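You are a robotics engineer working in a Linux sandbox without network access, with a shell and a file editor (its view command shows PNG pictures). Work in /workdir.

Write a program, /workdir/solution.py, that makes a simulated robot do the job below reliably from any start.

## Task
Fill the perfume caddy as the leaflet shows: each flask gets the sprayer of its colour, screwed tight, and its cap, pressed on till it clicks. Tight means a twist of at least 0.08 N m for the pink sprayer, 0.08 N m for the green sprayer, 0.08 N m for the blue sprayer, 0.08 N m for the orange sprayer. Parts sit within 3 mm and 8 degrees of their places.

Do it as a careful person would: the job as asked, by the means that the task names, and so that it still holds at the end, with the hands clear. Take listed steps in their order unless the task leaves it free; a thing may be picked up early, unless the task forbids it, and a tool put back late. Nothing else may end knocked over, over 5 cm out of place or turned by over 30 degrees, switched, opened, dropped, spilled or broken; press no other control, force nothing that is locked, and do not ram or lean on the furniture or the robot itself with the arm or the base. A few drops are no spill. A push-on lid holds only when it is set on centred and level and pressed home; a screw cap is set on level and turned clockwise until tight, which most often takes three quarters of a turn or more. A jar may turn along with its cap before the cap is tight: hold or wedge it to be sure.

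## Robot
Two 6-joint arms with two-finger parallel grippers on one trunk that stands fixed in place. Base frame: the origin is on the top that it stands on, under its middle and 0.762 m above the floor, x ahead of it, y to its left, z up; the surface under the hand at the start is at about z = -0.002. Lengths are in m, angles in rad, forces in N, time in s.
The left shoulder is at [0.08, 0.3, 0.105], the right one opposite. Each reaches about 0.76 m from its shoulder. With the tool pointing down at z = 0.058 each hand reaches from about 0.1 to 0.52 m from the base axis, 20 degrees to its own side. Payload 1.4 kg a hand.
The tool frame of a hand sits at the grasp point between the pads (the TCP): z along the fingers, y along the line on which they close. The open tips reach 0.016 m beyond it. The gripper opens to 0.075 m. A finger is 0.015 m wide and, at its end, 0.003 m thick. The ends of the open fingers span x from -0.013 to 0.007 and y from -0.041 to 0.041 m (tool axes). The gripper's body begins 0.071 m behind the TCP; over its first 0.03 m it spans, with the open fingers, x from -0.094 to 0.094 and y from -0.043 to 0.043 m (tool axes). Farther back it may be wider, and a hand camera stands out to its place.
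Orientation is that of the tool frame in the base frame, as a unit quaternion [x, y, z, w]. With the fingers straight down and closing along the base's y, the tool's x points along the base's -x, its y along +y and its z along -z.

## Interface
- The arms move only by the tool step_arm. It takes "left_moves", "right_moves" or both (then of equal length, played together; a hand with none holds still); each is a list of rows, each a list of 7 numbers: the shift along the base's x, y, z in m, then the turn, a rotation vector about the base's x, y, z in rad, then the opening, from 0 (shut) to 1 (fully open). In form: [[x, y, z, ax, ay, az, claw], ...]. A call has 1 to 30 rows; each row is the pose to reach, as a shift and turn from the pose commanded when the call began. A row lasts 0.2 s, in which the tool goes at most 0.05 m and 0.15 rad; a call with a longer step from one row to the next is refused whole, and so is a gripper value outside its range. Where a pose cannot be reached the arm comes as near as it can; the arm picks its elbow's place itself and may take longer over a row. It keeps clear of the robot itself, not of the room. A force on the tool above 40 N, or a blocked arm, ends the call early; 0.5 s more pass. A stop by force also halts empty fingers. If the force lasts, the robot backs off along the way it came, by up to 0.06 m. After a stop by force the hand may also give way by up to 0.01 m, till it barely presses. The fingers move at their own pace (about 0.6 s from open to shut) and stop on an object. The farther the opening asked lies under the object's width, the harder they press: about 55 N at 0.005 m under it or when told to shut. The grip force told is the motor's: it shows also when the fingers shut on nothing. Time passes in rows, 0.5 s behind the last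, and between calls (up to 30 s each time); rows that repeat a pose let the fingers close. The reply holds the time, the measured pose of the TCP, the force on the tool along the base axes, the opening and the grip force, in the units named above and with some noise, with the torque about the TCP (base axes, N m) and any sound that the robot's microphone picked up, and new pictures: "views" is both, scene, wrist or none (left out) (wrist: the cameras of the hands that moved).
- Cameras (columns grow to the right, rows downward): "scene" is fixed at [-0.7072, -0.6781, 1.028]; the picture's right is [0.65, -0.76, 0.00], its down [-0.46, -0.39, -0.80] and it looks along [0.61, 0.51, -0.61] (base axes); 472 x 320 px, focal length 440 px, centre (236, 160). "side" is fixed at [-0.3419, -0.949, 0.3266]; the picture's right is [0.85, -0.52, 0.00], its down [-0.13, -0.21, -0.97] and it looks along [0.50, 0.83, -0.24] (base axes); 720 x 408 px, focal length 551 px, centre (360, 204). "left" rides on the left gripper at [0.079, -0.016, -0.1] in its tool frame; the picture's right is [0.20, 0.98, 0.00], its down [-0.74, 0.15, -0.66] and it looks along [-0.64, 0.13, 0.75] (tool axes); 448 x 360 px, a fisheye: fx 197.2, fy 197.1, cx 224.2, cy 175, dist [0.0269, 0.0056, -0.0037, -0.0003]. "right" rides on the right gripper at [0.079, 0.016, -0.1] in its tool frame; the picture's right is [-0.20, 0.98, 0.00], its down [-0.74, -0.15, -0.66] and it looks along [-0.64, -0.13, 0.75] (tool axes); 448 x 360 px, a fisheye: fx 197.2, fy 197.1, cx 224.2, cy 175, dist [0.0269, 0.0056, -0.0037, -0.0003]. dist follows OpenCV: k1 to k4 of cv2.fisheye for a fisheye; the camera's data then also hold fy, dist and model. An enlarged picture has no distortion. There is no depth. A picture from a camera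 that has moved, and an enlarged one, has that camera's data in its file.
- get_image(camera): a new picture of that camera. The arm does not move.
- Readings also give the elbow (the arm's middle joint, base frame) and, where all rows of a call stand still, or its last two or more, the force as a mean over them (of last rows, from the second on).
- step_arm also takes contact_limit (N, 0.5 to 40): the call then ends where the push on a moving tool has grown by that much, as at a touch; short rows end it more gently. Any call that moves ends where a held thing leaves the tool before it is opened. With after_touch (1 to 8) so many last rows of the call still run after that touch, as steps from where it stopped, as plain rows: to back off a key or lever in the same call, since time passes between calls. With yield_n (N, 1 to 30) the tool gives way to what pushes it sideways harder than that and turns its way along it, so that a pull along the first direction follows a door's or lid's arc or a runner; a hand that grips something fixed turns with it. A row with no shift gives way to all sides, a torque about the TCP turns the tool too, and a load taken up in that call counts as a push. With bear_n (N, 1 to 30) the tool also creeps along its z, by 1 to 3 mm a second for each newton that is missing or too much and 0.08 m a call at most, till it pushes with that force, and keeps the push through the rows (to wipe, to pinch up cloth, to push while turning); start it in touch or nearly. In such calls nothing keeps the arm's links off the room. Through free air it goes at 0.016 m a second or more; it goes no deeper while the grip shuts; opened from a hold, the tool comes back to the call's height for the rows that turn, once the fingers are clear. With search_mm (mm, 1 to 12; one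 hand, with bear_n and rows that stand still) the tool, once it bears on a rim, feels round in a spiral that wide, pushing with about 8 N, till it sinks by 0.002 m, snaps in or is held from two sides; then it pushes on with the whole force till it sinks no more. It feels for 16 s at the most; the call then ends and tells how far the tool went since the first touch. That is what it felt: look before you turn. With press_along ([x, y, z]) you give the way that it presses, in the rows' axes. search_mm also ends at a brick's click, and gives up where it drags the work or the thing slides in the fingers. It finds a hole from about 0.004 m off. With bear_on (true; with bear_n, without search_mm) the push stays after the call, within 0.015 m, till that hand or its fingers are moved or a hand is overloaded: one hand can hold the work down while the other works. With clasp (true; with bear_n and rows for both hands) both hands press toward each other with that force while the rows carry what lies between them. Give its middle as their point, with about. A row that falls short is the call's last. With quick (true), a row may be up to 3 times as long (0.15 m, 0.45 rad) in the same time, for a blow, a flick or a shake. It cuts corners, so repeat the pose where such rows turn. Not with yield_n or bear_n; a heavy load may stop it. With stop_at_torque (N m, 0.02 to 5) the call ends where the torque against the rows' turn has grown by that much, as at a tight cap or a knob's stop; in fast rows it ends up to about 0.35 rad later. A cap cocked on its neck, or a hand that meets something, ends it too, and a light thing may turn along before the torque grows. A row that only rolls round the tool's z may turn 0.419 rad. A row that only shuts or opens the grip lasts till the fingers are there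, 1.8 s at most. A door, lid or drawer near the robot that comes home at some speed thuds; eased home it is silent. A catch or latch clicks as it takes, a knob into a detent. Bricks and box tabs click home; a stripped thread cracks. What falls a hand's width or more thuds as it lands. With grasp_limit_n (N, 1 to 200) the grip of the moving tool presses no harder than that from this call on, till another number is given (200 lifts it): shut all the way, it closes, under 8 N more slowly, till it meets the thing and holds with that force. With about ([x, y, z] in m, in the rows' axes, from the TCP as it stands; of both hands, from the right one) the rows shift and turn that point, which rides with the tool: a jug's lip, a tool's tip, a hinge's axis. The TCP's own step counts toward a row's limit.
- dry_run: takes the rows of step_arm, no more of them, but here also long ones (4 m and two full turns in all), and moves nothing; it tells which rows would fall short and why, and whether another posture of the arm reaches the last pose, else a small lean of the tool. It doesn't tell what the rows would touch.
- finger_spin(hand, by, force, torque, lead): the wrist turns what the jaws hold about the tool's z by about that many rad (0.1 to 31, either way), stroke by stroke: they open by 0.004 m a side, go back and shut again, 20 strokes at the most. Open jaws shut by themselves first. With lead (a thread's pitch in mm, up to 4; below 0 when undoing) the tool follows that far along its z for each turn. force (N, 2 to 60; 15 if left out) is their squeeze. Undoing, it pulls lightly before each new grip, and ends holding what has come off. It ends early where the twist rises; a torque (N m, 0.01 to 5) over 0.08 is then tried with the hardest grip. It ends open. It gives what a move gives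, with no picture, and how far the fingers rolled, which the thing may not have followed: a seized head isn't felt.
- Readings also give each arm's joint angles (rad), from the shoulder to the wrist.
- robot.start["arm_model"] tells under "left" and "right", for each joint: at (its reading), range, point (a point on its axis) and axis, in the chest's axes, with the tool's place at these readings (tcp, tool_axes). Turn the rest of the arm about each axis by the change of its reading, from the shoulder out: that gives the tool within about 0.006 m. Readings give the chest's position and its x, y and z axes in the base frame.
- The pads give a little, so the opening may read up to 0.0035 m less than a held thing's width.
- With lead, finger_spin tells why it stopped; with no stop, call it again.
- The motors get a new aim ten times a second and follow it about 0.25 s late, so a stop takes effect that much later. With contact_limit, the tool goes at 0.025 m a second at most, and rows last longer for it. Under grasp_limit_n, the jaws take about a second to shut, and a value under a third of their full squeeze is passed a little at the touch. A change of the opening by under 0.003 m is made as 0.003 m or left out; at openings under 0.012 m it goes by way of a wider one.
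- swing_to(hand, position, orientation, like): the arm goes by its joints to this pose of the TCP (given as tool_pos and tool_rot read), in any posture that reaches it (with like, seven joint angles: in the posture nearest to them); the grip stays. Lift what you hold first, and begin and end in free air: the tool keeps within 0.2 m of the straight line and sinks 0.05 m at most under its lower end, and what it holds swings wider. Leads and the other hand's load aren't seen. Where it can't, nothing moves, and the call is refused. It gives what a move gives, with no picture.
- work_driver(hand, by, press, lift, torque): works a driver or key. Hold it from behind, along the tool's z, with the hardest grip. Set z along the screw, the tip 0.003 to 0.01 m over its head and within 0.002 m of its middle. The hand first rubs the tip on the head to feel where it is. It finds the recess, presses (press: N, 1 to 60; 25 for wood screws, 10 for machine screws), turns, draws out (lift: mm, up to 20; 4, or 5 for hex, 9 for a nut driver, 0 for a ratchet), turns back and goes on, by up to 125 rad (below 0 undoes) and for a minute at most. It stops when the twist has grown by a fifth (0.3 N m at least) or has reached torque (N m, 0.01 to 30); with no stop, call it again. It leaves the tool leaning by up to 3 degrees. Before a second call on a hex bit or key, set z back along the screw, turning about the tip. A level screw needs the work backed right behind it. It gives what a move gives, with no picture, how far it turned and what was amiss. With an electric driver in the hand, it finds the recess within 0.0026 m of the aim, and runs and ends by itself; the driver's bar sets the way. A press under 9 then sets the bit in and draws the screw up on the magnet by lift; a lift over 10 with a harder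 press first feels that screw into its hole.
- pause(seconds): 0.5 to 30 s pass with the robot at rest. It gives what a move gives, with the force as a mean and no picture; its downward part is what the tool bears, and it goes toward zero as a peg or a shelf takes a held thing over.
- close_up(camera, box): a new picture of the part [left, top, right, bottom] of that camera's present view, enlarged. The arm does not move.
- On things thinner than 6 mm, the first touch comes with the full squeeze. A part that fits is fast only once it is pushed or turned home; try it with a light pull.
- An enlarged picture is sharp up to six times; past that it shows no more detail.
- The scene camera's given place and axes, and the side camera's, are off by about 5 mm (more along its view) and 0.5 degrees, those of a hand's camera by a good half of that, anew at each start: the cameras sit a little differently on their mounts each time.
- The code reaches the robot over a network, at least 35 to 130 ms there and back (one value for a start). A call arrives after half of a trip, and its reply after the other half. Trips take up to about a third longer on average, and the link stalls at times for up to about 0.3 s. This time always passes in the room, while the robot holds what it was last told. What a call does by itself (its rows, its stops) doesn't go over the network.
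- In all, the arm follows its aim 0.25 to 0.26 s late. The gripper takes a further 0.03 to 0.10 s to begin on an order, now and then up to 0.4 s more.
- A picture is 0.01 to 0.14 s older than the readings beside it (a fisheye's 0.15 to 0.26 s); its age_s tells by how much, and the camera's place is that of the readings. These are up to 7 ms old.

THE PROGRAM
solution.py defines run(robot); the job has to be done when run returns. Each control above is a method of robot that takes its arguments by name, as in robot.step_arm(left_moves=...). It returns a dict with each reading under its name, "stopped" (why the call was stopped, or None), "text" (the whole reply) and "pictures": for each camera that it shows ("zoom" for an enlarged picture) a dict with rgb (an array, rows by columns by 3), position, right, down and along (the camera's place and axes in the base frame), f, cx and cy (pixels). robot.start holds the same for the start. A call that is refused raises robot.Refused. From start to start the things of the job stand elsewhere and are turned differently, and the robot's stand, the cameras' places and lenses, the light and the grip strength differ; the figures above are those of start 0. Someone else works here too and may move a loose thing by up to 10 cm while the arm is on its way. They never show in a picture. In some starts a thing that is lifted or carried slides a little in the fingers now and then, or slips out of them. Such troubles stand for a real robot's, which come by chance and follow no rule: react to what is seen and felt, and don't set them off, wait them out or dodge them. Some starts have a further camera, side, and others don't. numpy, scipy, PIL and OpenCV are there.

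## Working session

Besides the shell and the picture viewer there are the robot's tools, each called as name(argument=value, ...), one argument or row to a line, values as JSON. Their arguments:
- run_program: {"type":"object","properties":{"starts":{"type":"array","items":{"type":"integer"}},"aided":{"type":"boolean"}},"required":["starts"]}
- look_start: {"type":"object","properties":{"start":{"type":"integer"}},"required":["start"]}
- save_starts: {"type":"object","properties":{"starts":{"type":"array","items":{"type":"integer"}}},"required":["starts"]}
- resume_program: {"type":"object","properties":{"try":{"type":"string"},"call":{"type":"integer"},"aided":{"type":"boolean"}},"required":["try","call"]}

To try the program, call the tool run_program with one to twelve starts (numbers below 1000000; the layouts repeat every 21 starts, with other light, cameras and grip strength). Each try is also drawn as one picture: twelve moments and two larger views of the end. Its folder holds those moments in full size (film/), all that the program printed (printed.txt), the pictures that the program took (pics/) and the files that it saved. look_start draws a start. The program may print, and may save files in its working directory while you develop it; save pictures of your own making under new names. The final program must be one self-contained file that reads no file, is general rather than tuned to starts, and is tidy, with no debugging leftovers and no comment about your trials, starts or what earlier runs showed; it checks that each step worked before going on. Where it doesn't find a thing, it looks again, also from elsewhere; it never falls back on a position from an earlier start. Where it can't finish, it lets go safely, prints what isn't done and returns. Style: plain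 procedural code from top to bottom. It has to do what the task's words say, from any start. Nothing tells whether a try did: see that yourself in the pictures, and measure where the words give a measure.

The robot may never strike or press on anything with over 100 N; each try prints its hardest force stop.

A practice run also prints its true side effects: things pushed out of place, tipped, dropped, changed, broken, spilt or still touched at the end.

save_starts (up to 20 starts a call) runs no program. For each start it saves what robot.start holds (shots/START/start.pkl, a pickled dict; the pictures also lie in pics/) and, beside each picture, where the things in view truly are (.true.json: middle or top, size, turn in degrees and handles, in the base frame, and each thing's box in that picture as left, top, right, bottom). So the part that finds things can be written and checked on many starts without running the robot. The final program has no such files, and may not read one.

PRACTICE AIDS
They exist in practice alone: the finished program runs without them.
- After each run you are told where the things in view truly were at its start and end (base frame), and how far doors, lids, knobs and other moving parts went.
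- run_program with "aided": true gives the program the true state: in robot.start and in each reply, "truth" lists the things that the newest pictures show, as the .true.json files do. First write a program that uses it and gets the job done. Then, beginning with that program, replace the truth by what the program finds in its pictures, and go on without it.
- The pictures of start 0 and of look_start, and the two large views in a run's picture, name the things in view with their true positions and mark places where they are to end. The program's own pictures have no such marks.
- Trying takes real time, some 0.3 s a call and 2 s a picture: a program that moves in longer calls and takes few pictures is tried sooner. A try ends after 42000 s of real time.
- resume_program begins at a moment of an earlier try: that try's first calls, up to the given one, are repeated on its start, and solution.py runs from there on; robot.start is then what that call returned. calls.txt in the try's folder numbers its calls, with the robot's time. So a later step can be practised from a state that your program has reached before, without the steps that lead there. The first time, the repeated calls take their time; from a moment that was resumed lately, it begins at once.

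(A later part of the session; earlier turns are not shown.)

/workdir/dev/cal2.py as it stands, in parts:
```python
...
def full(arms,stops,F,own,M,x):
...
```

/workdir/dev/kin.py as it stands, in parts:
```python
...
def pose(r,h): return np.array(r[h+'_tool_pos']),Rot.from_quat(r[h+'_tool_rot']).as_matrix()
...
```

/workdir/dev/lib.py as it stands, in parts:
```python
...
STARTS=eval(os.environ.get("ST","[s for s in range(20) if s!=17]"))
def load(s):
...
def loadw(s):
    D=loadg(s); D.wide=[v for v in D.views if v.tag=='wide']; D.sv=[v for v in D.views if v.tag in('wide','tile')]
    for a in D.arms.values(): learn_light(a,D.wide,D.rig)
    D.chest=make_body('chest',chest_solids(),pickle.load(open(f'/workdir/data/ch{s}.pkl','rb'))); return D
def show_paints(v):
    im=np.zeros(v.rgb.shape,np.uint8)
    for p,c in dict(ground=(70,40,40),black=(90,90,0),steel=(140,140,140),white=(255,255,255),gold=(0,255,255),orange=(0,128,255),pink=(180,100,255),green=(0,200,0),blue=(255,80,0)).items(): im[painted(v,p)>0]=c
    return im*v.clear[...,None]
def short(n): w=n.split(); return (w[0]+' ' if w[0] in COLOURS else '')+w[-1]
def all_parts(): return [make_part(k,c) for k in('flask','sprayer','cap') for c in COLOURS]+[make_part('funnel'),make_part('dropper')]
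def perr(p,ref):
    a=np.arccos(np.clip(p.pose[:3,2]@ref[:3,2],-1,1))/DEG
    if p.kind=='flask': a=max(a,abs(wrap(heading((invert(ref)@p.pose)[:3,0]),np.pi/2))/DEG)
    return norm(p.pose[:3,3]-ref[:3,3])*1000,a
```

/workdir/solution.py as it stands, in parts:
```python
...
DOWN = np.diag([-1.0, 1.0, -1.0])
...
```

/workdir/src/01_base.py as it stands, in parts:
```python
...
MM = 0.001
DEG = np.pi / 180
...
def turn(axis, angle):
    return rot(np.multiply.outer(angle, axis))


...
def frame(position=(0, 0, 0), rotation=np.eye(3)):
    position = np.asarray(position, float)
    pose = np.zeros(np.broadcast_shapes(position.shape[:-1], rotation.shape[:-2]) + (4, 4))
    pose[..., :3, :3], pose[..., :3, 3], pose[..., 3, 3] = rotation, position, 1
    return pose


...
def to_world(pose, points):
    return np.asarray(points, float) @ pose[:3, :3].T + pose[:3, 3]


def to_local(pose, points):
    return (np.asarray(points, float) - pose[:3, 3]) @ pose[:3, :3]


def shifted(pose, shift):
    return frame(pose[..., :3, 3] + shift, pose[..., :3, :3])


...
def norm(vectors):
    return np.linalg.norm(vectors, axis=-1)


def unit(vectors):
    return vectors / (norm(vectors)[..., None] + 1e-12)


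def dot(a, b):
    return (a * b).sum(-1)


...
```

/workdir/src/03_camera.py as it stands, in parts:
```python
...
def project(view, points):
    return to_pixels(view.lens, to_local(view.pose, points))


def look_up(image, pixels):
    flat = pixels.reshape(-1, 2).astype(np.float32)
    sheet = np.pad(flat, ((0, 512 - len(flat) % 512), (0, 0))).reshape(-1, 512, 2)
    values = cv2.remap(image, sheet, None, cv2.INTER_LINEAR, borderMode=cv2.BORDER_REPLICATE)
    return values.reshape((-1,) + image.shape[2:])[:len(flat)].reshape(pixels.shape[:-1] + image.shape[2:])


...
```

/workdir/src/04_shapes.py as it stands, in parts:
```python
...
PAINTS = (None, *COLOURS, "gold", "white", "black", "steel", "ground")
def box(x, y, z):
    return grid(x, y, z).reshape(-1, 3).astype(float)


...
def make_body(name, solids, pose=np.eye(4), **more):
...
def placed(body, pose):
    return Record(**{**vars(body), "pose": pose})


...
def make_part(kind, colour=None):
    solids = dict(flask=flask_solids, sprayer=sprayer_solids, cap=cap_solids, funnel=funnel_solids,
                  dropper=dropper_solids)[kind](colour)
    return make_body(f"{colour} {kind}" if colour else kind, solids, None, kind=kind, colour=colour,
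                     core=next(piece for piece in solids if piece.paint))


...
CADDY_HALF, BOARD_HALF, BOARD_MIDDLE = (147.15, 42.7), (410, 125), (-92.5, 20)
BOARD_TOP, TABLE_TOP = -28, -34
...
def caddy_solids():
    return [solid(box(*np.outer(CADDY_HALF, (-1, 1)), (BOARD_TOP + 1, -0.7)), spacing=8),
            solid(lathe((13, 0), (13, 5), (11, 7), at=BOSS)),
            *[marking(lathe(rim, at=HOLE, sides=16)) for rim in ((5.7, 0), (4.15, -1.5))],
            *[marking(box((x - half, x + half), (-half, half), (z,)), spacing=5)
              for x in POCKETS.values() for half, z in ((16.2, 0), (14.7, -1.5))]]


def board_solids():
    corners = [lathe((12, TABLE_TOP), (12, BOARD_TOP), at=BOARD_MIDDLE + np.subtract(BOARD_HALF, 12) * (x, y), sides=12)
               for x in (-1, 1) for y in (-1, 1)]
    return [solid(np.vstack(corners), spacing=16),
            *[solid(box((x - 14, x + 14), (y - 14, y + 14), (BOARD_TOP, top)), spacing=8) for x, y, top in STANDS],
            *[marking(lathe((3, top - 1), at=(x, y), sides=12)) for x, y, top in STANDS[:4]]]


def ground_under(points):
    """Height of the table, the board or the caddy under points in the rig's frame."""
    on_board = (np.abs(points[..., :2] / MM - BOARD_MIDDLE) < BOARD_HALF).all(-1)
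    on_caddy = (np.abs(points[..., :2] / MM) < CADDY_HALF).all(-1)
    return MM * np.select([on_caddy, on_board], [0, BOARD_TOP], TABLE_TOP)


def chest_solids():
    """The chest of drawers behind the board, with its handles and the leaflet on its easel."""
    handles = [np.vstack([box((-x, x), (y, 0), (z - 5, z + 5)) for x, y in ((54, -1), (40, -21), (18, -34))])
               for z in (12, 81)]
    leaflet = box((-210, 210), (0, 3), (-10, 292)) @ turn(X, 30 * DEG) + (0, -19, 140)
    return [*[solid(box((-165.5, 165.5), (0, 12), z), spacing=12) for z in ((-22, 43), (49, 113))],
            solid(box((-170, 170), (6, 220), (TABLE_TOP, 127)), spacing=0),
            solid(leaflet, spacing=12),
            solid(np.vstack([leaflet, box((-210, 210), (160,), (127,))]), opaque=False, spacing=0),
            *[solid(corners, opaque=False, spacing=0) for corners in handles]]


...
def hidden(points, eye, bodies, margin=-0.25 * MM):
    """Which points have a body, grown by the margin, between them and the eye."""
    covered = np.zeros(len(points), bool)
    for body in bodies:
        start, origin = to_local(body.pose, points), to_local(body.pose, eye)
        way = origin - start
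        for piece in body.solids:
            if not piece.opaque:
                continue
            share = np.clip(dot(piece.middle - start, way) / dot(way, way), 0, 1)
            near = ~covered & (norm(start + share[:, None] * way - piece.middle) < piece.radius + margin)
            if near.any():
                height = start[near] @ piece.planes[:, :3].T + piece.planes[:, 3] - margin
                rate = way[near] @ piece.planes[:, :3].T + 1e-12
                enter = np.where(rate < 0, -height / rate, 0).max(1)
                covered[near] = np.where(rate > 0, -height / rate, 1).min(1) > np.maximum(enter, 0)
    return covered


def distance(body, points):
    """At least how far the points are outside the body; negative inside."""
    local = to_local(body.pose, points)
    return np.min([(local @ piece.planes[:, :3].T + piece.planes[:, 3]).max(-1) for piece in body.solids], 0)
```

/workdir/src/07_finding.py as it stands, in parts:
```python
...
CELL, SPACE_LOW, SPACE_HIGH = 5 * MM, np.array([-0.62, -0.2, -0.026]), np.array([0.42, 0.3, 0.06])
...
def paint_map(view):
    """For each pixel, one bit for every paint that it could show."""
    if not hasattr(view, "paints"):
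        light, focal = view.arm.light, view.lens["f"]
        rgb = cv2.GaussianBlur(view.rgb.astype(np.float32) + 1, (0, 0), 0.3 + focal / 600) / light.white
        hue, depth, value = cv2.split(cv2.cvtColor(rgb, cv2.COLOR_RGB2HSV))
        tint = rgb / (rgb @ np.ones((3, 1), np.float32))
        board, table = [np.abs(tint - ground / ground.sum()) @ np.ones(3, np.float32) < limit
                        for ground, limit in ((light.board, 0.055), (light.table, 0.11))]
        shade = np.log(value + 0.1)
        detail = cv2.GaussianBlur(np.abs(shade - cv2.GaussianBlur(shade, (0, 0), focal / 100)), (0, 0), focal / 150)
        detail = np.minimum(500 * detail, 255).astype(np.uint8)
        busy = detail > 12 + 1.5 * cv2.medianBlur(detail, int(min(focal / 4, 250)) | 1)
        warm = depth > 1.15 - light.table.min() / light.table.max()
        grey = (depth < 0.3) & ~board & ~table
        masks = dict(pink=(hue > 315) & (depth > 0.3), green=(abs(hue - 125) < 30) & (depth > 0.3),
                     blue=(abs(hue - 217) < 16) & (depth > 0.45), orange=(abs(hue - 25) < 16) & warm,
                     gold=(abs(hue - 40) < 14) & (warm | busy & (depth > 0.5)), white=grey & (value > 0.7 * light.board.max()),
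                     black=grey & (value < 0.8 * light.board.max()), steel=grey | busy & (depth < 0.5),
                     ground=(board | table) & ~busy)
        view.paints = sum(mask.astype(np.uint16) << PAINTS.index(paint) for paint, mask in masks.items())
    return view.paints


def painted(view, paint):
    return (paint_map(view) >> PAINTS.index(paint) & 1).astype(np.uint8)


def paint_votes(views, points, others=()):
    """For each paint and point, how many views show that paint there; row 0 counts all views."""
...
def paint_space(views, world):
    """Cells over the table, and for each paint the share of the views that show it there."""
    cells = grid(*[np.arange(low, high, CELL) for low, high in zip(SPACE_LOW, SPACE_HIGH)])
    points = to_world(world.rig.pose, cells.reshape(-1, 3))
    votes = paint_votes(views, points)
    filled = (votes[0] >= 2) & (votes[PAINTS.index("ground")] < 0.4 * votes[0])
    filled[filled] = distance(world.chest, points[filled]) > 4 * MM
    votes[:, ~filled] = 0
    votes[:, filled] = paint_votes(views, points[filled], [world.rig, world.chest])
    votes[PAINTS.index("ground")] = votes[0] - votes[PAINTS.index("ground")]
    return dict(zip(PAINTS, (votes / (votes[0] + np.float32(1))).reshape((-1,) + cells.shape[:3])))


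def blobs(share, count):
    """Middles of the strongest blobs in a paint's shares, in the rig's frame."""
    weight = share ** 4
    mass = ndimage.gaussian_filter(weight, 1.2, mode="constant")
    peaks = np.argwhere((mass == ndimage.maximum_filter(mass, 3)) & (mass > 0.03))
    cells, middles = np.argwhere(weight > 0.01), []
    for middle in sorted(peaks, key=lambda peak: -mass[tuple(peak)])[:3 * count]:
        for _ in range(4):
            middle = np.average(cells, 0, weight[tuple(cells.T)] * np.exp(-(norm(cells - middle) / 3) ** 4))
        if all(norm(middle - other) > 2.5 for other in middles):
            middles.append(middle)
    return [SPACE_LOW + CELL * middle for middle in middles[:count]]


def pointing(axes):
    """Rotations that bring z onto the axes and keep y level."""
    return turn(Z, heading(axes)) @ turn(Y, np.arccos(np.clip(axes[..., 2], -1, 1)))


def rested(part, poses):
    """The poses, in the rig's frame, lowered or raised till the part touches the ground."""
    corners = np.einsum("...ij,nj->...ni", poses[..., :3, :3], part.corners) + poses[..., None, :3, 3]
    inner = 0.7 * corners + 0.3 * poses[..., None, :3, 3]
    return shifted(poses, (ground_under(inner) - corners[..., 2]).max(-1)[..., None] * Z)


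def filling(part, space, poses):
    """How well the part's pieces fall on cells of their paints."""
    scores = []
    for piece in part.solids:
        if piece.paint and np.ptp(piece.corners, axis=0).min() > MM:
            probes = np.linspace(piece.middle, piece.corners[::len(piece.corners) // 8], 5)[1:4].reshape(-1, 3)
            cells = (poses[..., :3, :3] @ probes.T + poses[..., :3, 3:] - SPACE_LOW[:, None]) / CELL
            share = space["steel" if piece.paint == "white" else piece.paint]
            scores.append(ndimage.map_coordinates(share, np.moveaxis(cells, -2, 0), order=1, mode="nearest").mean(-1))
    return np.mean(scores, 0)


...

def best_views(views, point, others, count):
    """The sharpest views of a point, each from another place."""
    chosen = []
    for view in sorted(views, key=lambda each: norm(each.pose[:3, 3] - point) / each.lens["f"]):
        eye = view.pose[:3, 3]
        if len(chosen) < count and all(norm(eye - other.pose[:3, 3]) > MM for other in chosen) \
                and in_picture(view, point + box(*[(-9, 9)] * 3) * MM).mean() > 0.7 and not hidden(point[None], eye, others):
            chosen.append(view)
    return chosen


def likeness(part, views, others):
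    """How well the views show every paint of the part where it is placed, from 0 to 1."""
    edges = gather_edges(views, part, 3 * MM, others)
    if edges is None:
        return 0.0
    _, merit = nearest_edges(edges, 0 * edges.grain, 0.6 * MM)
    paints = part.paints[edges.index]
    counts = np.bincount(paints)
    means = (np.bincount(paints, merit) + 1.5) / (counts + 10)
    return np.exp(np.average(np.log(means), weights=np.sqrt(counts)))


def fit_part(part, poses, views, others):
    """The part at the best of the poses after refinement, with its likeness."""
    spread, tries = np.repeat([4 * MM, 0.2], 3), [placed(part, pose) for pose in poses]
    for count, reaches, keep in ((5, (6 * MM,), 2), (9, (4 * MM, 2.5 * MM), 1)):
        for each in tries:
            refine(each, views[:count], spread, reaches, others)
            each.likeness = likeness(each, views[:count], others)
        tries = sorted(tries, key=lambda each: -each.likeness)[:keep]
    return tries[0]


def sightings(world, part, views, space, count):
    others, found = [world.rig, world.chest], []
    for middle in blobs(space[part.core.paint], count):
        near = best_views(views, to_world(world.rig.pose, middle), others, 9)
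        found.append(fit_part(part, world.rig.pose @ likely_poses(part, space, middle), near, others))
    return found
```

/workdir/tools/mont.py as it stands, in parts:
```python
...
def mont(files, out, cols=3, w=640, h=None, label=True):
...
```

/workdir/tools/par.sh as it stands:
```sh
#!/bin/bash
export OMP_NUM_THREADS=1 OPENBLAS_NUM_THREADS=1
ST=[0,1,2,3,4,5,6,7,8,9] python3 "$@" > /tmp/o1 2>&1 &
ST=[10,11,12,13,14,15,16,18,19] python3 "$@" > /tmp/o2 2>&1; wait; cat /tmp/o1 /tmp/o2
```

```bash
cd /workdir && cat > /tmp/a.py <<'E'
exec(open('/workdir/dev/lib.py').read())
ims=[]
for s,n in ((0,'dropper'),(2,'dropper'),(5,'dropper'),(10,'dropper'),(11,'dropper'),(19,'dropper'),(18,'blue sprayer'),(19,'blue sprayer'),(13,'orange sprayer'),(10,'blue sprayer')):
    D=loadw(s); ref={short(n):p for n,p in D.ref.items()}; p=placed(make_part(*n.split()[::-1]),ref[n]); c=p.pose[:3,3]
    V=best_views(D.sv,c,[D.rig,D.chest],9); vt=paint_votes(D.wide,c[None],[D.rig,D.chest])[:,0]; print(s,n,dict(zip(PAINTS,vt.tolist())),[v.tag[0] for v in V])
    for v in V[:2]+best_views(D.wide,c,[D.rig,D.chest],4):
        u=project(v,c); r=.045*v.lens['f']/norm(v.pose[:3,3]-c); M=np.array([[75/r,0,75-u[0]*75/r],[0,75/r,75-u[1]*75/r]])
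        ims+=[cv2.warpAffine((255*(v.rgb[...,::-1]/255.)**.7).astype(np.uint8),M,(150,150)),cv2.warpAffine(show_paints(v),M,(150,150),flags=0)]
mont(ims,'/tmp/m.png',12,150)
E
python3 /tmp/a.py
```

```text
0 dropper {None: 12, 'pink': 0, 'green': 0, 'blue': 0, 'orange': 6, 'gold': 8, 'white': 0, 'black': 2, 'steel': 4, 'ground': 0} ['t', 't', 't', 't', 't', 't', 't', 'w', 'w']
2 dropper {None: 10, 'pink': 0, 'green': 0, 'blue': 0, 'orange': 5, 'gold': 5, 'white': 0, 'black': 0, 'steel': 5, 'ground': 0} ['t', 't', 't', 't', 'w', 'w', 'w', 'w', 'w']
5 dropper {None: 8, 'pink': 0, 'green': 0, 'blue': 0, 'orange': 4, 'gold': 6, 'white': 0, 'black': 1, 'steel': 2, 'ground': 0} ['t', 't', 't', 't', 't', 't', 'w', 'w']
10 dropper {None: 10, 'pink': 0, 'green': 0, 'blue': 0, 'orange': 4, 'gold': 4, 'white': 0, 'black': 1, 'steel': 4, 'ground': 0} ['t', 't', 't', 't', 't', 'w', 'w', 'w']
11 dropper {None: 11, 'pink': 0, 'green': 0, 'blue': 0, 'orange': 5, 'gold': 8, 'white': 0, 'black': 2, 'steel': 3, 'ground': 0} ['t', 't', 't', 't', 't', 't', 't', 'w', 'w']
19 dropper {None: 14, 'pink': 0, 'green': 0, 'blue': 0, 'orange': 9, 'gold': 12, 'white': 0, 'black': 2, 'steel': 2, 'ground': 0} ['t', 't', 't', 't', 't', 't', 't', 't', 'w']
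18 blue sprayer {None: 9, 'pink': 0, 'green': 0, 'blue': 7, 'orange': 0, 'gold': 0, 'white': 1, 'black': 0, 'steel': 2, 'ground': 0} ['t', 't', 't', 'w', 'w', 'w', 'w', 'w', 'w']
19 blue sprayer {None: 3, 'pink': 0, 'green': 0, 'blue': 2, 'orange': 0, 'gold': 0, 'white': 0, 'black': 0, 'steel': 1, 'ground': 0} ['t', 't', 'w', 'w', 'w']
13 orange sprayer {None: 7, 'pink': 0, 'green': 0, 'blue': 0, 'orange': 6, 'gold': 6, 'white': 0, 'black': 0, 'steel': 0, 'ground': 0} ['t', 't', 'w', 'w', 'w', 'w', 'w']
10 blue sprayer {None: 6, 'pink': 0, 'green': 0, 'blue': 3, 'orange': 0, 'gold': 0, 'white': 1, 'black': 0, 'steel': 3, 'ground': 0} ['t', 't', 't', 'w', 'w', 'w']
```

View /tmp/m.png

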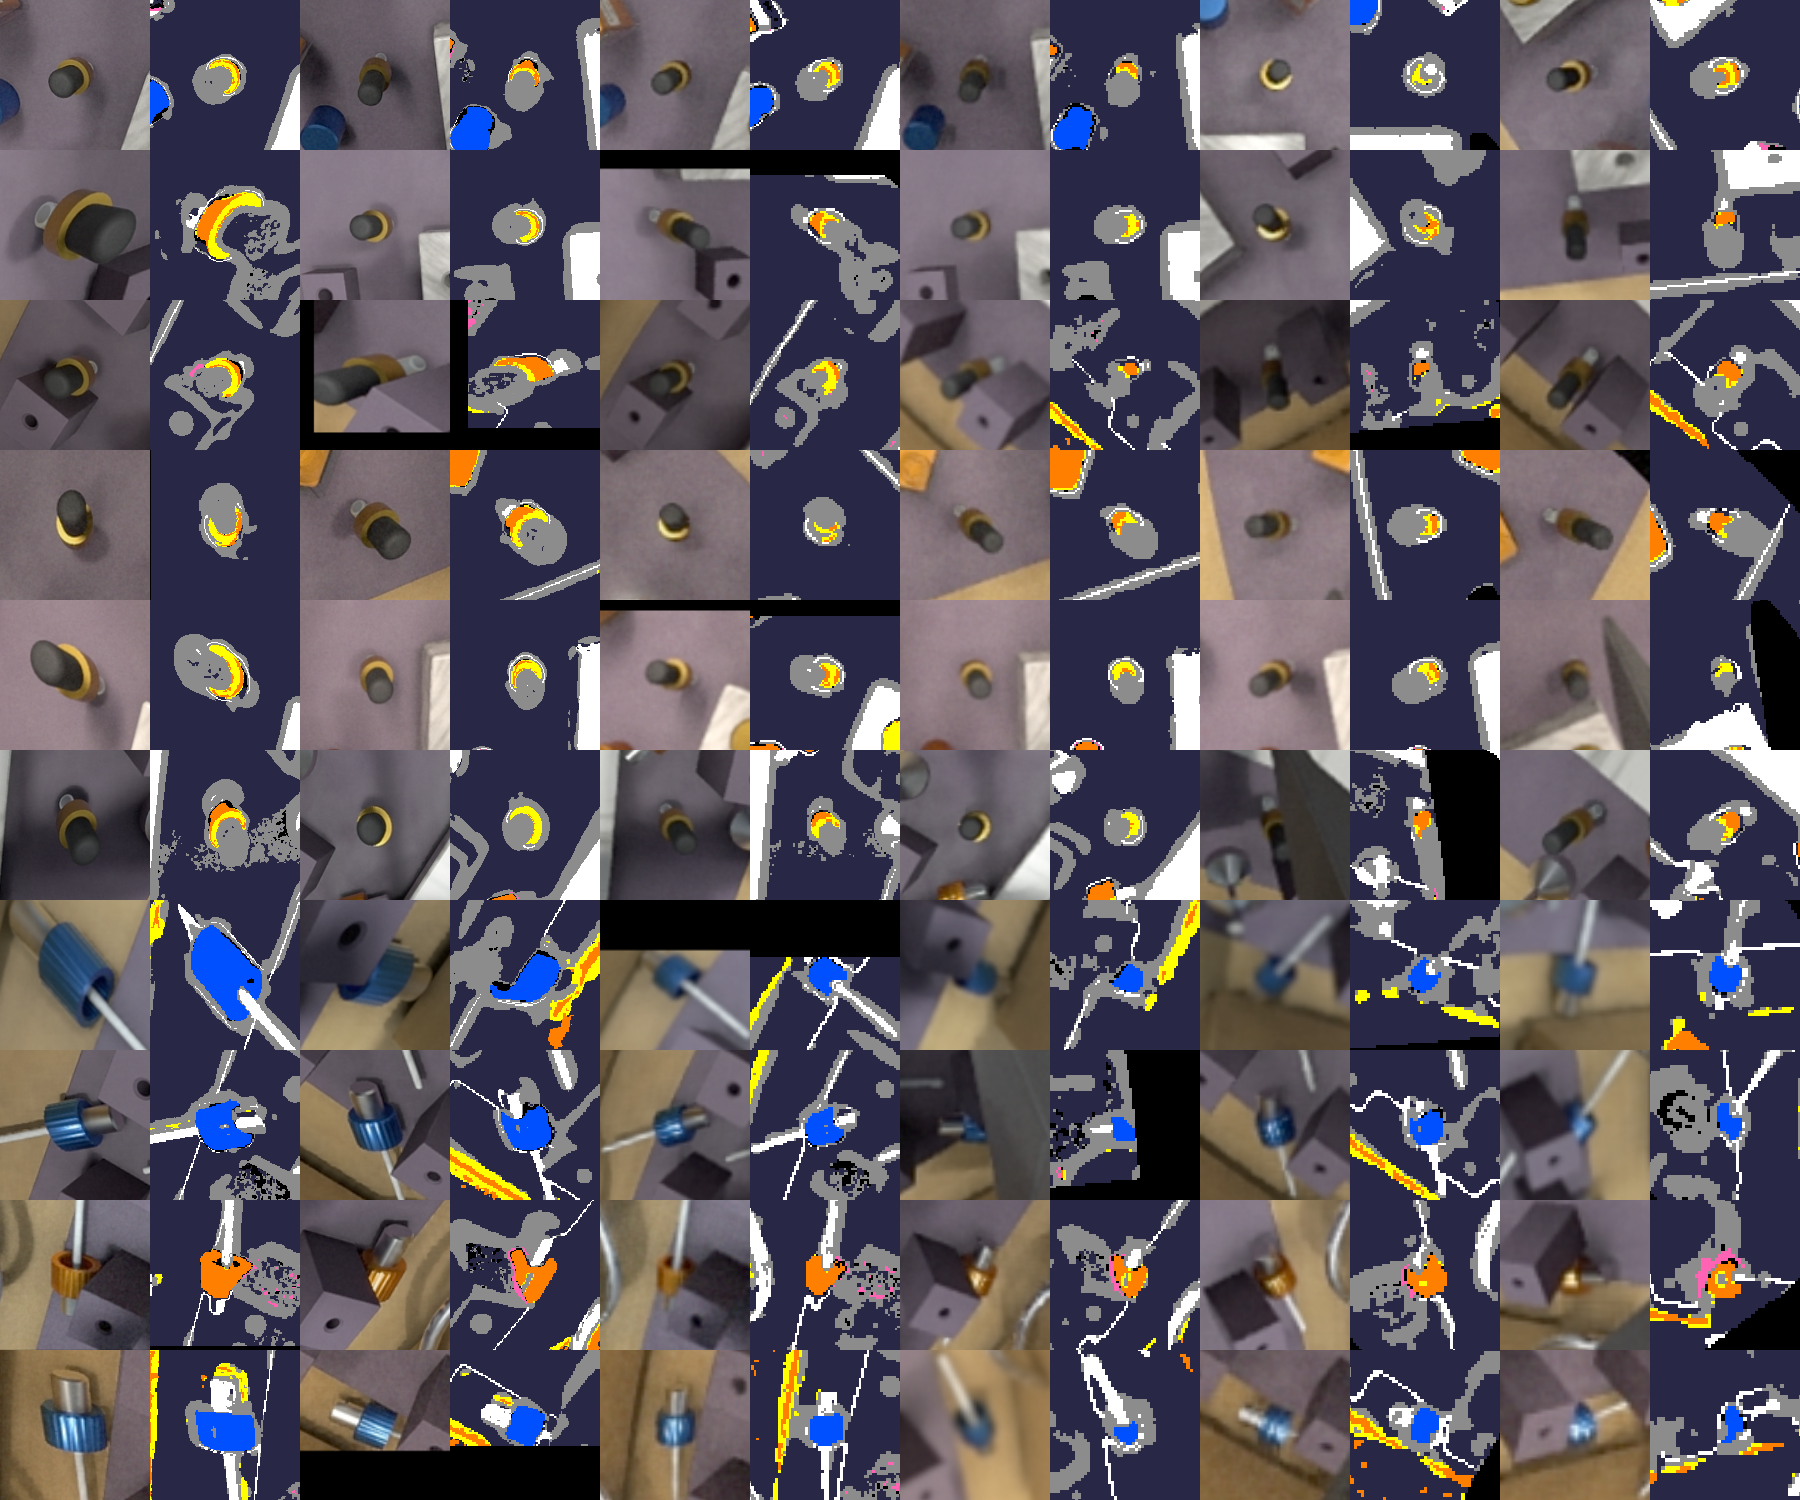

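```bash
cd /workdir && python3 - <<'E'
s=open('src/07_finding.py').read()
s=s.replace("gold=(abs(hue - 40) < 14) & (warm | busy & (depth > 0.5))","gold=(abs(hue - 37) < 17) & (warm | busy & (depth > 0.5))")
a=s.index("def blobs"); b=s.index("def pointing")
s=s[:a]+'''def blobs(share):
    """Middles of the compact blobs in a paint's shares, in the rig's frame, the strongest first."""
    weight = share ** 3
    mass = ndimage.gaussian_filter(weight, 1.2) - 1.5 * ndimage.gaussian_filter(weight, (4, 4, 1.2))
    peaks = np.argwhere((mass == ndimage.maximum_filter(mass, 3)) & (mass > 0.01))
    cells, middles = np.argwhere(weight > 0.005), []
    for middle in sorted(peaks, key=lambda peak: -mass[tuple(peak)])[:60]:
        near = cells[norm(cells - middle) < 8]
        for _ in range(3):
            middle = np.average(near, 0, weight[tuple(near.T)] * np.exp(-(norm(near - middle) / 2.6) ** 4))
        if all(norm(middle - other) > 2.5 for other in middles):
            middles.append(middle)
    return [SPACE_LOW + CELL * middle for middle in middles]


'''+s[b:]
a=s.index("def filling"); b=s.index("def best_views")
s=s[:a]+'''def filling(part, views, poses):
    """For each pose, how much of the part falls on pixels of its paints."""
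    scores = []
    for piece in part.solids:
        if piece.paint and np.ptp(piece.corners, axis=0).min() > MM:
            half = np.ptp(piece.corners, axis=0) / 2
            spokes = np.outer(np.linspace(-1, 1, 8), Z) if half[0] < 7 * MM else np.r_[np.eye(3), -np.eye(3)]
            probes = np.einsum("...ij,nj->...ni", poses[..., :3, :3], piece.middle + 0.85 * half * spokes)
            probes += poses[..., None, :3, 3]
            scores.append(sum(look_up(painted(view, piece.paint), project(view, probes)).mean(-1) for view in views))
    return np.prod(np.array(scores) / len(views) + 0.05, 0) ** (1 / len(scores))


def likely_poses(world, part, views, middle):
    """Ways in which the part could stand or lie with its main piece near the middle, and a score."""
    tilts = dict(sprayer=np.arange(6, 130, 6), dropper=[75, 90, 105], funnel=[115, 180]).get(part.kind, [90, 180])
    lying = turn(Z, np.arange(0, 360, 5) * DEG)[:, None] @ turn(Y, np.multiply(tilts, DEG))
    upright = turn(Z, np.arange(0, 90, 22.5 if part.kind == "flask" else 90) * DEG)
    poses = frame(middle, np.vstack([upright, *lying])) @ frame(-part.core.middle)
    if part.kind == "sprayer":
        shifts = 3 * MM * np.r_[np.eye(4, 3), -np.eye(3)]
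    else:
        poses, shifts = rested(part, poses), box(*[np.linspace(-7, 7, 5)] * 2, (0,)) * MM
    poses = world.rig.pose @ shifted(poses[:, None], shifts)
    scores = filling(part, views, poses) - 2 * norm(shifts)
    poses, scores = poses[np.arange(len(poses)), scores.argmax(1)], scores.max(1)
    best, chosen = scores.max(), list(poses[:len(upright)])
    for _ in range(4):
        scores -= poses[:, :3, 2] @ chosen[-1][:3, 2] > np.cos(25 * DEG)
        chosen.append(poses[scores.argmax()])
    return best, chosen


'''+s[b:]
s=s.replace("return (paint_map(view) >> PAINTS.index(paint) & 1).astype(np.uint8)","return paint_map(view) >> PAINTS.index(paint) & view.clear")
a=s.index("def sightings")
s=s[:a]+'''def others_than(world, *parts):
    return [body for body in (world.rig, world.chest, *world.parts)
            if body.pose is not None and all(body is not part for part in parts)]


def sightings(world, part, views, space):
    """Fits of the part to the likeliest blobs that no other thing accounts for, the best first."""
    others, tries = others_than(world, part), []
    for middle in blobs(space[part.core.paint]):
        point = to_world(world.rig.pose, middle)
        if len(tries) < 16 and all(distance(body, point) > 0 for body in others):
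            near = best_views(views, point, others, 9)
            if near:
                tries.append((*likely_poses(world, part, near[:6], middle), near))
    tries.sort(key=lambda each: -each[0])
    return sorted([fit_part(part, poses, near, others) for _, poses, near in tries[:5]], key=lambda fit: -fit.likeness)
'''
open('src/07_finding.py','w').write(s)
s=open('src/04_shapes.py').read()
s=s.replace('''    covered = np.zeros(len(points), bool)
    for body in bodies:
''','''    covered = np.zeros(len(points), bool)
    if not len(points):
        return covered
    middle = points.mean(0)
    spread = norm(points - middle).max() + margin
    for body in bodies:
        if norm(np.cross(body.pose[:3, 3] - middle, unit(eye - middle))) > body.radius + spread:
            continue
''')
open('src/04_shapes.py','w').write(s)
s=open('src/01_base.py').read()
s=s.replace("    return np.linalg.norm(vectors, axis=-1)",'    return np.sqrt(dot(vectors, vectors))').replace("    return (a * b).sum(-1)",'    return np.einsum("...i,...i->...", a, b)')
open('src/01_base.py','w').write(s)
E
cat > dev/find1.py <<'E'
exec(open('/workdir/dev/lib.py').read())
for s in STARTS:
    D=loadw(s); t=time.time(); S=paint_space(D.wide,D); ref={short(n):p for n,p in D.ref.items()}; o=[]; good=[]; D.parts=all_parts()
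    for p in D.parts:
        F=sightings(D,p,D.sv,S); E=[perr(f,ref[p.name]) for f in F]
        tr=max([(f.likeness,*e) for f,e in zip(F,E) if e[0]<15]+[(0,0,0)]); fa=max([f.likeness for f,e in zip(F,E) if e[0]>=15]+[0])
        if tr[0]<fa+.08 or tr[1]>2 or tr[2]>6: o.append('%s %.2f[%.1f,%.0f]/%.2f'%(p.name,*tr,fa)); 
        else: good.append(tr[0])
        if fa>tr[0]: o.append((to_local(D.rig.pose,F[0].pose[:3,3])*1000).round().tolist())
        if F: p.pose=F[0].pose
    print(s,'%.0fs'%(time.time()-t),'%.2f %.2f'%(np.mean(good),min(good)),o,flush=True)
    pickle.dump(dict(parts={p.name:p.pose for p in D.parts},ground=S['ground'],n=S[None]),open(f'data/w{s}.pkl','wb'))
E
tools/par.sh dev/find1.py
```

```text
0 26s 0.53 0.44 ['orange flask 0.32[3.8,5]/0.21']
1 28s 0.49 0.41 ['funnel 0.58[0.3,0]/0.54']
2 27s 0.49 0.39 ['pink sprayer 0.46[2.6,1]/0.23', 'blue sprayer 0.35[5.6,20]/0.20', 'orange cap 0.58[0.1,0]/0.50', 'funnel 0.00[0.0,0]/0.53', [-481.0, 218.0, -12.0]]
3 25s 0.50 0.40 ['funnel 0.43[2.2,9]/0.50', [-487.0, 225.0, -16.0]]
4 24s 0.47 0.35 ['orange cap 0.54[1.6,7]/0.37', 'funnel 0.00[0.0,0]/0.48', [-588.0, 295.0, -23.0]]
5 25s 0.49 0.39 ['orange cap 0.40[8.3,98]/0.38', 'funnel 0.00[0.0,0]/0.50', [-482.0, 223.0, -15.0]]
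6 25s 0.50 0.41 ['funnel 0.00[0.0,0]/0.51', [-482.0, 219.0, -12.0]]
7 24s 0.50 0.38 ['funnel 0.00[0.0,0]/0.47', [-465.0, -18.0, -17.0], 'dropper 0.38[0.4,1]/0.30']
8 24s 0.52 0.41 ['green cap 0.42[1.4,6]/0.00']
9 23s 0.51 0.42 ['funnel 0.00[0.0,0]/0.51', [-486.0, 224.0, -16.0]]
10 26s 0.48 0.41 ['orange flask 0.00[0.0,0]/0.31', [-255.0, 202.0, -22.0], 'funnel 0.54[0.1,0]/0.46', 'dropper 0.00[0.0,0]/0.28', [-86.0, 174.0, -24.0]]
11 27s 0.47 0.39 ['pink cap 0.36[7.0,91]/0.36', 'funnel 0.36[2.6,11]/0.50', [-481.0, 218.0, -12.0]]
12 25s 0.49 0.39 ['blue cap 0.32[3.3,23]/0.00', 'funnel 0.00[0.0,0]/0.53', [-481.0, 219.0, -13.0], 'dropper 0.43[0.4,0]/0.36']
13 26s 0.51 0.43 ['funnel 0.57[0.1,0]/0.49']
14 24s 0.50 0.39 ['pink cap 0.35[6.3,104]/0.34', 'blue cap 0.32[9.0,100]/0.00']
15 24s 0.52 0.42 ['orange flask 0.00[0.0,0]/0.24', [-416.0, 283.0, -3.0], 'pink sprayer 0.56[3.0,1]/0.29', 'funnel 0.00[0.0,0]/0.50', [-481.0, 220.0, -13.0]]
16 23s 0.51 0.38 ['funnel 0.00[0.0,0]/0.50', [-482.0, 223.0, -14.0]]
18 24s 0.49 0.33 ['pink sprayer 0.40[3.6,0]/0.26', 'orange cap 0.52[1.8,8]/0.45', 'funnel 0.00[0.0,0]/0.55', [-488.0, 209.0, -25.0], 'dropper 0.41[0.1,0]/0.35']
19 27s 0.52 0.40 ['green flask 0.28[2.2,7]/0.23', 'blue cap 0.47[3.0,6]/0.00', 'funnel 0.00[0.0,0]/0.54', [-482.0, 220.0, -14.0]]
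```

```bash
cd /workdir && python3 - <<'E'
s=open('src/07_finding.py').read()
a=s.index("def filling"); b=s.index("def best_views")
s=s[:a]+'''def filling(part, views, poses, shifts):
    """For each pose and shift, how well the outlines of the part's pieces enclose their paints."""
    scores = []
    for piece in part.solids:
        if not piece.paint or np.ptp(piece.corners, axis=0).min() < MM:
            continue
        corners = piece.corners[::1 + len(piece.corners) // 40]
        corners = corners @ np.swapaxes(poses[:, :3, :3], 1, 2) + poses[:, None, :3, 3]
        middle, score = corners.mean((0, 1)), 0
        for view in views:
            around = turn(Z, np.arange(8) * np.pi / 4)[:, 0] @ pointing(unit(view.pose[:3, 3] - middle)).T
            rim = np.take_along_axis(corners, (corners @ around.T).argmax(1)[..., None], 1)
            rim, around = (rim + np.roll(rim, 1, 1)) / 2, unit(around + np.roll(around, 1, 0))
            moves, mask = project(view, middle + shifts) - project(view, middle), painted(view, piece.paint)
            inside, outside = [look_up(mask, project(view, rim + gap * around)[:, None] + moves[:, None]).mean(-1)
                               for gap in (-1.5 * MM, (6 if piece.paint == "steel" else 3) * MM)]
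            score += (inside - 0.8 * outside) / len(views)
        scores.append(np.maximum(score, 0) + 0.1)
    return np.prod(scores, 0) ** (1 / len(scores))


def likely_poses(world, part, views, middle):
    """Ways in which the part could stand or lie with its main piece near the middle, and a score."""
    tilts = dict(sprayer=np.arange(8, 125, 8), dropper=[80, 100], funnel=[15, 115], cap=[18, 90]).get(part.kind, [90])
    headings = np.arange(0, 360, 6 if part.kind == "sprayer" else 12) * DEG
    upright = turn(Z, np.arange(0, 90, 15 if part.kind == "flask" else 90) * DEG)
    turns = np.vstack([upright, [DOWN], *(turn(Z, headings)[:, None] @ turn(Y, np.multiply(tilts, DEG)))])
    poses = frame(middle, turns) @ frame(-part.core.middle)
    if part.kind == "sprayer":
        shifts = box(*[(-3, 0, 3)] * 3) * MM
    else:
        poses, shifts = rested(part, poses), box(*[np.linspace(-9, 9, 7)] * 2, (0,)) * MM
    scores = filling(part, views, world.rig.pose @ poses, shifts)
    poses, scores = shifted(world.rig.pose @ poses, shifts[scores.argmax(1)]), scores.max(1)
    best, chosen = scores.max(), [poses[scores[:len(upright)].argmax()]]
    for _ in range(5):
        scores -= poses[:, :3, 2] @ chosen[-1][:3, 2] > np.cos(17 * DEG)
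        chosen.append(poses[scores.argmax()])
    return best, chosen


'''+s[b:]
s=s.replace("return paint_map(view) >> PAINTS.index(paint) & view.clear","return (paint_map(view) >> PAINTS.index(paint) & view.clear).astype(np.float32)")
s=s.replace("((5, (6 * MM,), 2), (9, (4 * MM, 2.5 * MM), 1))","((5, (5 * MM,), 3), (9, (4 * MM, 2.5 * MM), 1))").replace("tries[:5]]","tries[:4]]")
open('src/07_finding.py','w').write(s)
E
tools/par.sh dev/find1.py
```

```text
0 24s 0.53 0.45 ['green flask 0.24[1.5,33]/0.29', [-387.0, 134.0, -14.0], 'green cap 0.00[0.0,0]/0.32', [-483.0, 220.0, -18.0], 'funnel 0.53[0.1,1]/0.46']
1 24s 0.51 0.43 ['green flask 0.27[8.6,178]/0.21', 'orange flask 0.31[8.8,180]/0.28', 'funnel 0.58[0.2,0]/0.56']
2 24s 0.52 0.44 ['pink sprayer 0.45[2.6,1]/0.26', 'dropper 0.40[0.5,0]/0.33']
3 24s 0.52 0.40 ['orange flask 0.28[6.8,177]/0.25', 'funnel 0.56[0.5,0]/0.50', 'dropper 0.40[0.5,1]/0.39']
4 23s 0.49 0.38 ['green flask 0.26[8.6,177]/0.23', 'blue flask 0.27[4.6,2]/0.22', 'orange cap 0.54[1.6,7]/0.37', 'funnel 0.54[0.0,0]/0.47']
5 24s 0.50 0.43 ['orange flask 0.28[4.3,178]/0.25', 'pink sprayer 0.39[0.6,1]/0.34', 'orange cap 0.58[1.4,177]/0.38', 'funnel 0.53[0.1,0]/0.50']
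6 24s 0.52 0.43 ['blue flask 0.29[3.4,21]/0.19', 'orange flask 0.00[0.0,0]/0.28', [-341.0, 218.0, -25.0], 'funnel 0.56[0.2,1]/0.48']
7 23s 0.51 0.43 ['orange sprayer 0.26[1.9,173]/0.33', [75.0, 89.0, 2.0], 'funnel 0.53[0.2,1]/0.50', 'dropper 0.00[0.0,0]/0.30', [-484.0, 226.0, -5.0]]
8 23s 0.52 0.42 ['orange flask 0.29[7.0,177]/0.26']
9 24s 0.52 0.42 ['orange flask 0.26[10.6,70]/0.23', 'funnel 0.56[0.2,0]/0.51']
10 23s 0.50 0.42 ['green flask 0.25[8.6,179]/0.20', 'orange flask 0.00[0.0,0]/0.26', [-310.0, 202.0, -21.0], 'dropper 0.00[0.0,0]/0.30', [-483.0, 224.0, -5.0]]
11 23s 0.48 0.39 ['funnel 0.51[0.1,1]/0.50']
12 22s 0.50 0.41 ['pink sprayer 0.38[0.4,0]/0.36', 'blue cap 0.36[2.4,175]/0.00', 'funnel 0.55[0.2,0]/0.51', 'dropper 0.43[0.4,0]/0.36']
13 22s 0.51 0.44 ['green flask 0.23[2.2,32]/0.19', 'orange sprayer 0.43[2.0,18]/0.34', 'funnel 0.57[0.1,0]/0.49']
14 22s 0.50 0.40 ['blue flask 0.32[10.1,174]/0.19', 'orange flask 0.00[0.0,0]/0.26', [125.0, 153.0, -19.0], 'blue cap 0.39[2.5,177]/0.00', 'orange cap 0.00[0.0,0]/0.43', [-421.0, 290.0, -19.0]]
15 23s 0.52 0.44 ['green flask 0.33[2.0,10]/0.21', 'pink sprayer 0.56[3.0,1]/0.31', 'orange cap 0.56[1.4,1]/0.48']
16 22s 0.52 0.38 ['funnel 0.00[0.0,0]/0.49', [-492.0, 228.0, -24.0]]
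18 22s 0.48 0.34 ['green flask 0.24[1.5,30]/0.26', [-486.0, 74.0, -20.0], 'pink sprayer 0.39[3.7,1]/0.28', 'green sprayer 0.00[0.0,0]/0.23', [-428.0, 41.0, -24.0], 'green cap 0.00[0.0,0]/0.24', [-307.0, 11.0, -16.0], 'orange cap 0.53[2.1,7]/0.45', 'funnel 0.52[0.1,1]/0.53', [-492.0, 226.0, -25.0], 'dropper 0.41[0.1,0]/0.34']
19 25s 0.51 0.40 ['blue cap 0.47[2.6,5]/0.00', 'funnel 0.00[0.0,0]/0.56', [-492.0, 229.0, -29.0]]
```

```bash
cd /workdir && python3 - <<'E'
s=open('src/07_finding.py').read()
s=s.replace("steel=grey | busy & (depth < 0.5),","steel=(grey | busy & (depth < 0.5)) & ~((abs(hue - 150) < 45) & (depth > 0.15)),")
s=s.replace('''def painted(view, paint):
    return (paint_map(view) >> PAINTS.index(paint) & view.clear).astype(np.float32)''','''def painted(view, *paints):
    return (paint_map(view) & sum(1 << PAINTS.index(paint) for paint in set(paints)) > 0) * view.clear.astype(np.float32)''')
s=s.replace('''            moves, mask = project(view, middle + shifts) - project(view, middle), painted(view, piece.paint)
            inside, outside = [look_up(mask, project(view, rim + gap * around)[:, None] + moves[:, None]).mean(-1)
                               for gap in (-1.5 * MM, (6 if piece.paint == "steel" else 3) * MM)]
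            score += (inside - 0.8 * outside) / len(views)
''','''            moves, own = project(view, middle + shifts) - project(view, middle), painted(view, piece.paint)
            inside, outside = [project(view, rim + gap * MM * around)[:, None] + moves[:, None]
                               for gap in (-1.5, 6 if piece.paint == "steel" else 3)]
            covered = (own + painted(view, *[other.paint for other in part.solids])) / 2 if piece is part.core else own
            score += (look_up(covered, inside) - 0.8 * look_up(own, outside)).mean(-1) / len(views)
''')
s=s.replace("dropper=[80, 100], funnel=[15, 115], cap=[18, 90])","dropper=[80, 100], funnel=[15, 115], cap=[18, 90, 180])").replace("upright, [DOWN], *","upright, *").replace('15 if part.kind == "flask"','22.5 if part.kind == "flask"')
s=s.replace("scores.max(), [poses[scores[:len(upright)].argmax()]]\n    for _ in range(5):","scores.max(), list(poses[:len(upright)])\n    while len(chosen) < 7:")
s=s.replace('''    return np.exp(np.average(np.log(means), weights=np.sqrt(counts)))''','''    top = max(to_world(part.pose, part.corners)[:, 2]) - part.pose[2, 3]
    votes = paint_votes(views, part.pose[:3, 3] + top * Z + box((-6, 0, 6), (-6, 0, 6), (25,)) * MM)
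    taller = len(views) > 3 and not votes[PAINTS.index("ground")].all()
    return np.exp(np.average(np.log(means), weights=np.sqrt(counts))) * (1 - 0.25 * taller)''')
open('src/07_finding.py','w').write(s)
E
tools/par.sh dev/find1.py
```

```text
0 28s 0.53 0.44 ['green cap 0.45[2.2,6]/0.24']
1 30s 0.50 0.42 []
2 28s 0.51 0.40 ['pink sprayer 0.34[2.6,1]/0.19']
3 29s 0.51 0.40 ['dropper 0.40[0.5,1]/0.39']
4 28s 0.48 0.38 ['orange cap 0.54[1.6,7]/0.33']
5 27s 0.49 0.38 ['green cap 0.47[2.0,5]/0.22', 'orange cap 0.58[1.4,177]/0.38', 'funnel 0.53[0.1,0]/0.50']
6 29s 0.51 0.41 []
7 28s 0.51 0.43 ['orange sprayer 0.26[1.9,173]/0.33', [75.0, 89.0, 2.0], 'funnel 0.53[0.2,1]/0.50', 'dropper 0.00[0.0,0]/0.27', [-61.0, 131.0, -19.0]]
8 30s 0.51 0.42 []
9 32s 0.52 0.42 []
10 28s 0.48 0.41 ['funnel 0.54[0.1,0]/0.50', 'dropper 0.00[0.0,0]/0.26', [-84.0, 179.0, -27.0]]
11 29s 0.48 0.39 []
12 28s 0.49 0.38 ['blue cap 0.36[2.4,175]/0.00', 'funnel 0.55[0.2,0]/0.48', 'dropper 0.43[0.4,0]/0.36']
13 28s 0.51 0.43 ['orange sprayer 0.43[2.0,18]/0.34']
14 27s 0.50 0.40 ['blue cap 0.30[4.2,105]/0.00']
15 26s 0.52 0.44 ['pink sprayer 0.56[3.0,1]/0.30']
16 27s 0.51 0.38 []
18 27s 0.47 0.34 ['pink sprayer 0.39[3.6,0]/0.21', 'orange cap 0.53[2.1,7]/0.40', 'dropper 0.41[0.1,0]/0.34']
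19 31s 0.51 0.40 ['blue cap 0.47[2.6,5]/0.00']
```

```bash
cd /workdir
python3 - <<'E'
s=open('src/04_shapes.py').read()
a=s.index("def ground_under"); b=s.index("def chest_solids")
s=s[:a]+'''def ground_under(world, points):
    """Height of the table, the board or the caddy under the points."""
    on_board = (np.abs(to_local(world.board.pose, points)[..., :2] / MM - BOARD_MIDDLE) < BOARD_HALF).all(-1)
    on_caddy = (np.abs(to_local(world.caddy.pose, points)[..., :2] / MM) < CADDY_HALF).all(-1)
    return world.board.pose[2, 3] + MM * np.select([on_caddy, on_board], [0, BOARD_TOP], TABLE_TOP)


'''+s[b:]
open('src/04_shapes.py','w').write(s)
s=open('src/07_finding.py').read()
s=s.replace('''def rested(part, poses):
    """The poses, in the rig's frame, lowered or raised till the part touches the ground."""''','''def rested(world, part, poses):
    """The poses lowered or raised till the part touches the ground."""''').replace("ground_under(inner)","ground_under(world, inner)").replace("rested(part, poses),","rested(world, part, poses),")
s=s.replace("world.rig.pose @ poses","poses").replace("[world.rig, world.chest])","[world.board, world.caddy, world.chest])").replace("(world.rig, world.chest, *world.parts)","(world.board, world.caddy, world.chest, *world.parts)").replace("world.rig.pose","world.board.pose")
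s=s.replace("near[:6], middle)","near[:6], point)")
s=s.replace("    for middle in blobs(space[part.core.paint]):","""    covered = sum(space[paint] for paint in {piece.paint for piece in part.solids} - {None})
    for middle in blobs(np.minimum(np.minimum(covered, space[None]), 1.4 * space[part.core.paint])):""")
s=s.replace("in the rig's frame","in the board's frame")
s+='''

def note_clutter(world, space):
    """Whatever else stands on the table: cells never seen as ground, from the table up."""
    solid_cells = (space["ground"] > 0.88 * space[None]) & (space[None] > 0.7)
    world.clutter = np.cumprod(solid_cells, 2).astype(bool) & solid_cells[..., :3].all(2, keepdims=True)
    sort_out_clutter(world)


def sort_out_clutter(world):
    """Takes the known things out of the clutter, and measures the room around the rest."""
    points = to_world(world.board.pose, SPACE_LOW + CELL * np.argwhere(world.clutter[..., :1]))
    known = np.min([distance(body, points) for body in others_than(world)], 0) < 12 * MM
    for arm in world.arms:
        known |= norm((points - arm.base[:3, 3])[:, :2]) < 0.15
    world.clutter[world.clutter[..., 0]] &= ~known[:, None]
    world.room = CELL * ndimage.distance_transform_edt(~np.pad(world.clutter, ((0, 0), (0, 0), (0, 14))))
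'''
open('src/07_finding.py','w').write(s)
s=open('dev/lib.py').read()
s=s.replace("    D.chest=make_body","    D.board=make_body('board',board_solids(),D.rig.pose); D.caddy=make_body('caddy',caddy_solids(),D.rig.pose); D.arms=list(D.arms.values())\n    D.chest=make_body")
s+='''
def loadp(s,ref=True):
    D=loadw(s); W=pickle.load(open(f'/workdir/data/w{s}.pkl','rb')); D.parts=all_parts(); D.ref={short(n):p for n,p in D.ref.items()}
    for p in D.parts: p.pose=(D.ref if ref else W['parts'])[p.name]
    note_clutter(D,{'ground':W['ground'],None:W['n']}); return D
def plan_view(D,sc=1.0,spheres=()):
    im=np.full((int(520*sc),int(1040*sc),3),30,np.uint8)
    def px(p): l=to_local(D.board.pose,p)/MM; return (np.stack([l[...,0]+620,320-l[...,1]],-1)*sc).astype(np.int32)
    for i,j in np.argwhere(D.clutter[...,0]): cv2.circle(im,px(to_world(D.board.pose,SPACE_LOW+CELL*np.r_[i,j,0])).tolist(),int(3*sc),(0,0,int(40+12*D.clutter[i,j].sum())),-1)
    C=dict(pink=(180,100,255),green=(0,200,0),blue=(255,120,0),orange=(0,128,255),gold=(0,220,220))
    for b in others_than(D):
        for p in b.solids: cv2.polylines(im,[cv2.convexHull(px(to_world(b.pose,p.corners)))],True,C.get(p.paint,(190,190,190)),1,cv2.LINE_AA)
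    for c,r in spheres: cv2.circle(im,px(c).tolist(),int(r*1000*sc),(255,255,0),1)
    return im
'''
open('dev/lib.py','w').write(s)
E
tools/par.sh dev/find1.py; cat > /tmp/a.py <<'E'
exec(open('/workdir/dev/lib.py').read())
ims=[]
for s in STARTS:
    im=plan_view(loadp(s))[:470]; cv2.putText(im,str(s),(450,60),0,1.5,(0,255,255),2); ims.append(im)
mont(ims,'/tmp/m.png',3,660)
E
python3 /tmp/a.py
```

```text
0 28s 0.52 0.44 []
1 33s 0.51 0.42 []
2 33s 0.51 0.40 ['pink sprayer 0.34[2.6,1]/0.20']
3 34s 0.51 0.40 []
4 34s 0.49 0.40 ['pink sprayer 0.28[11.0,130]/0.27', 'orange cap 0.54[1.6,7]/0.33']
5 32s 0.49 0.38 ['orange cap 0.58[1.6,177]/0.38', 'funnel 0.35[6.7,15]/0.50', [-589.0, 301.0, -24.0]]
6 31s 0.51 0.41 []
7 32s 0.50 0.38 ['orange sprayer 0.36[0.6,0]/0.33', 'funnel 0.53[0.2,0]/0.49']
8 35s 0.52 0.42 ['green cap 0.42[1.8,9]/0.00']
9 36s 0.52 0.42 ['dropper 0.41[0.2,0]/0.35']
10 29s 0.48 0.42 ['funnel 0.54[0.1,0]/0.54', [-315.0, 80.0, -16.0], 'dropper 0.00[0.0,0]/0.26', [-82.0, 179.0, -27.0]]
11 33s 0.48 0.39 ['funnel 0.00[0.0,0]/0.43', [-588.0, 295.0, -21.0]]
12 31s 0.50 0.39 ['green sprayer 0.43[2.1,3]/0.22', 'blue cap 0.36[2.4,175]/0.00', 'funnel 0.55[0.2,0]/0.48', 'dropper 0.43[0.4,0]/0.36']
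13 31s 0.51 0.43 []
14 33s 0.50 0.42 ['pink cap 0.34[6.8,104]/0.31']
15 31s 0.52 0.44 ['pink sprayer 0.55[3.0,1]/0.31']
16 29s 0.52 0.38 ['orange sprayer 0.49[2.2,1]/0.28']
18 32s 0.47 0.32 ['pink sprayer 0.41[3.5,1]/0.22', 'orange cap 0.53[1.5,7]/0.41']
19 35s 0.51 0.40 ['blue cap 0.47[2.5,4]/0.00', 'funnel 0.00[0.0,0]/0.31', [339.0, 104.0, -31.0]]
```

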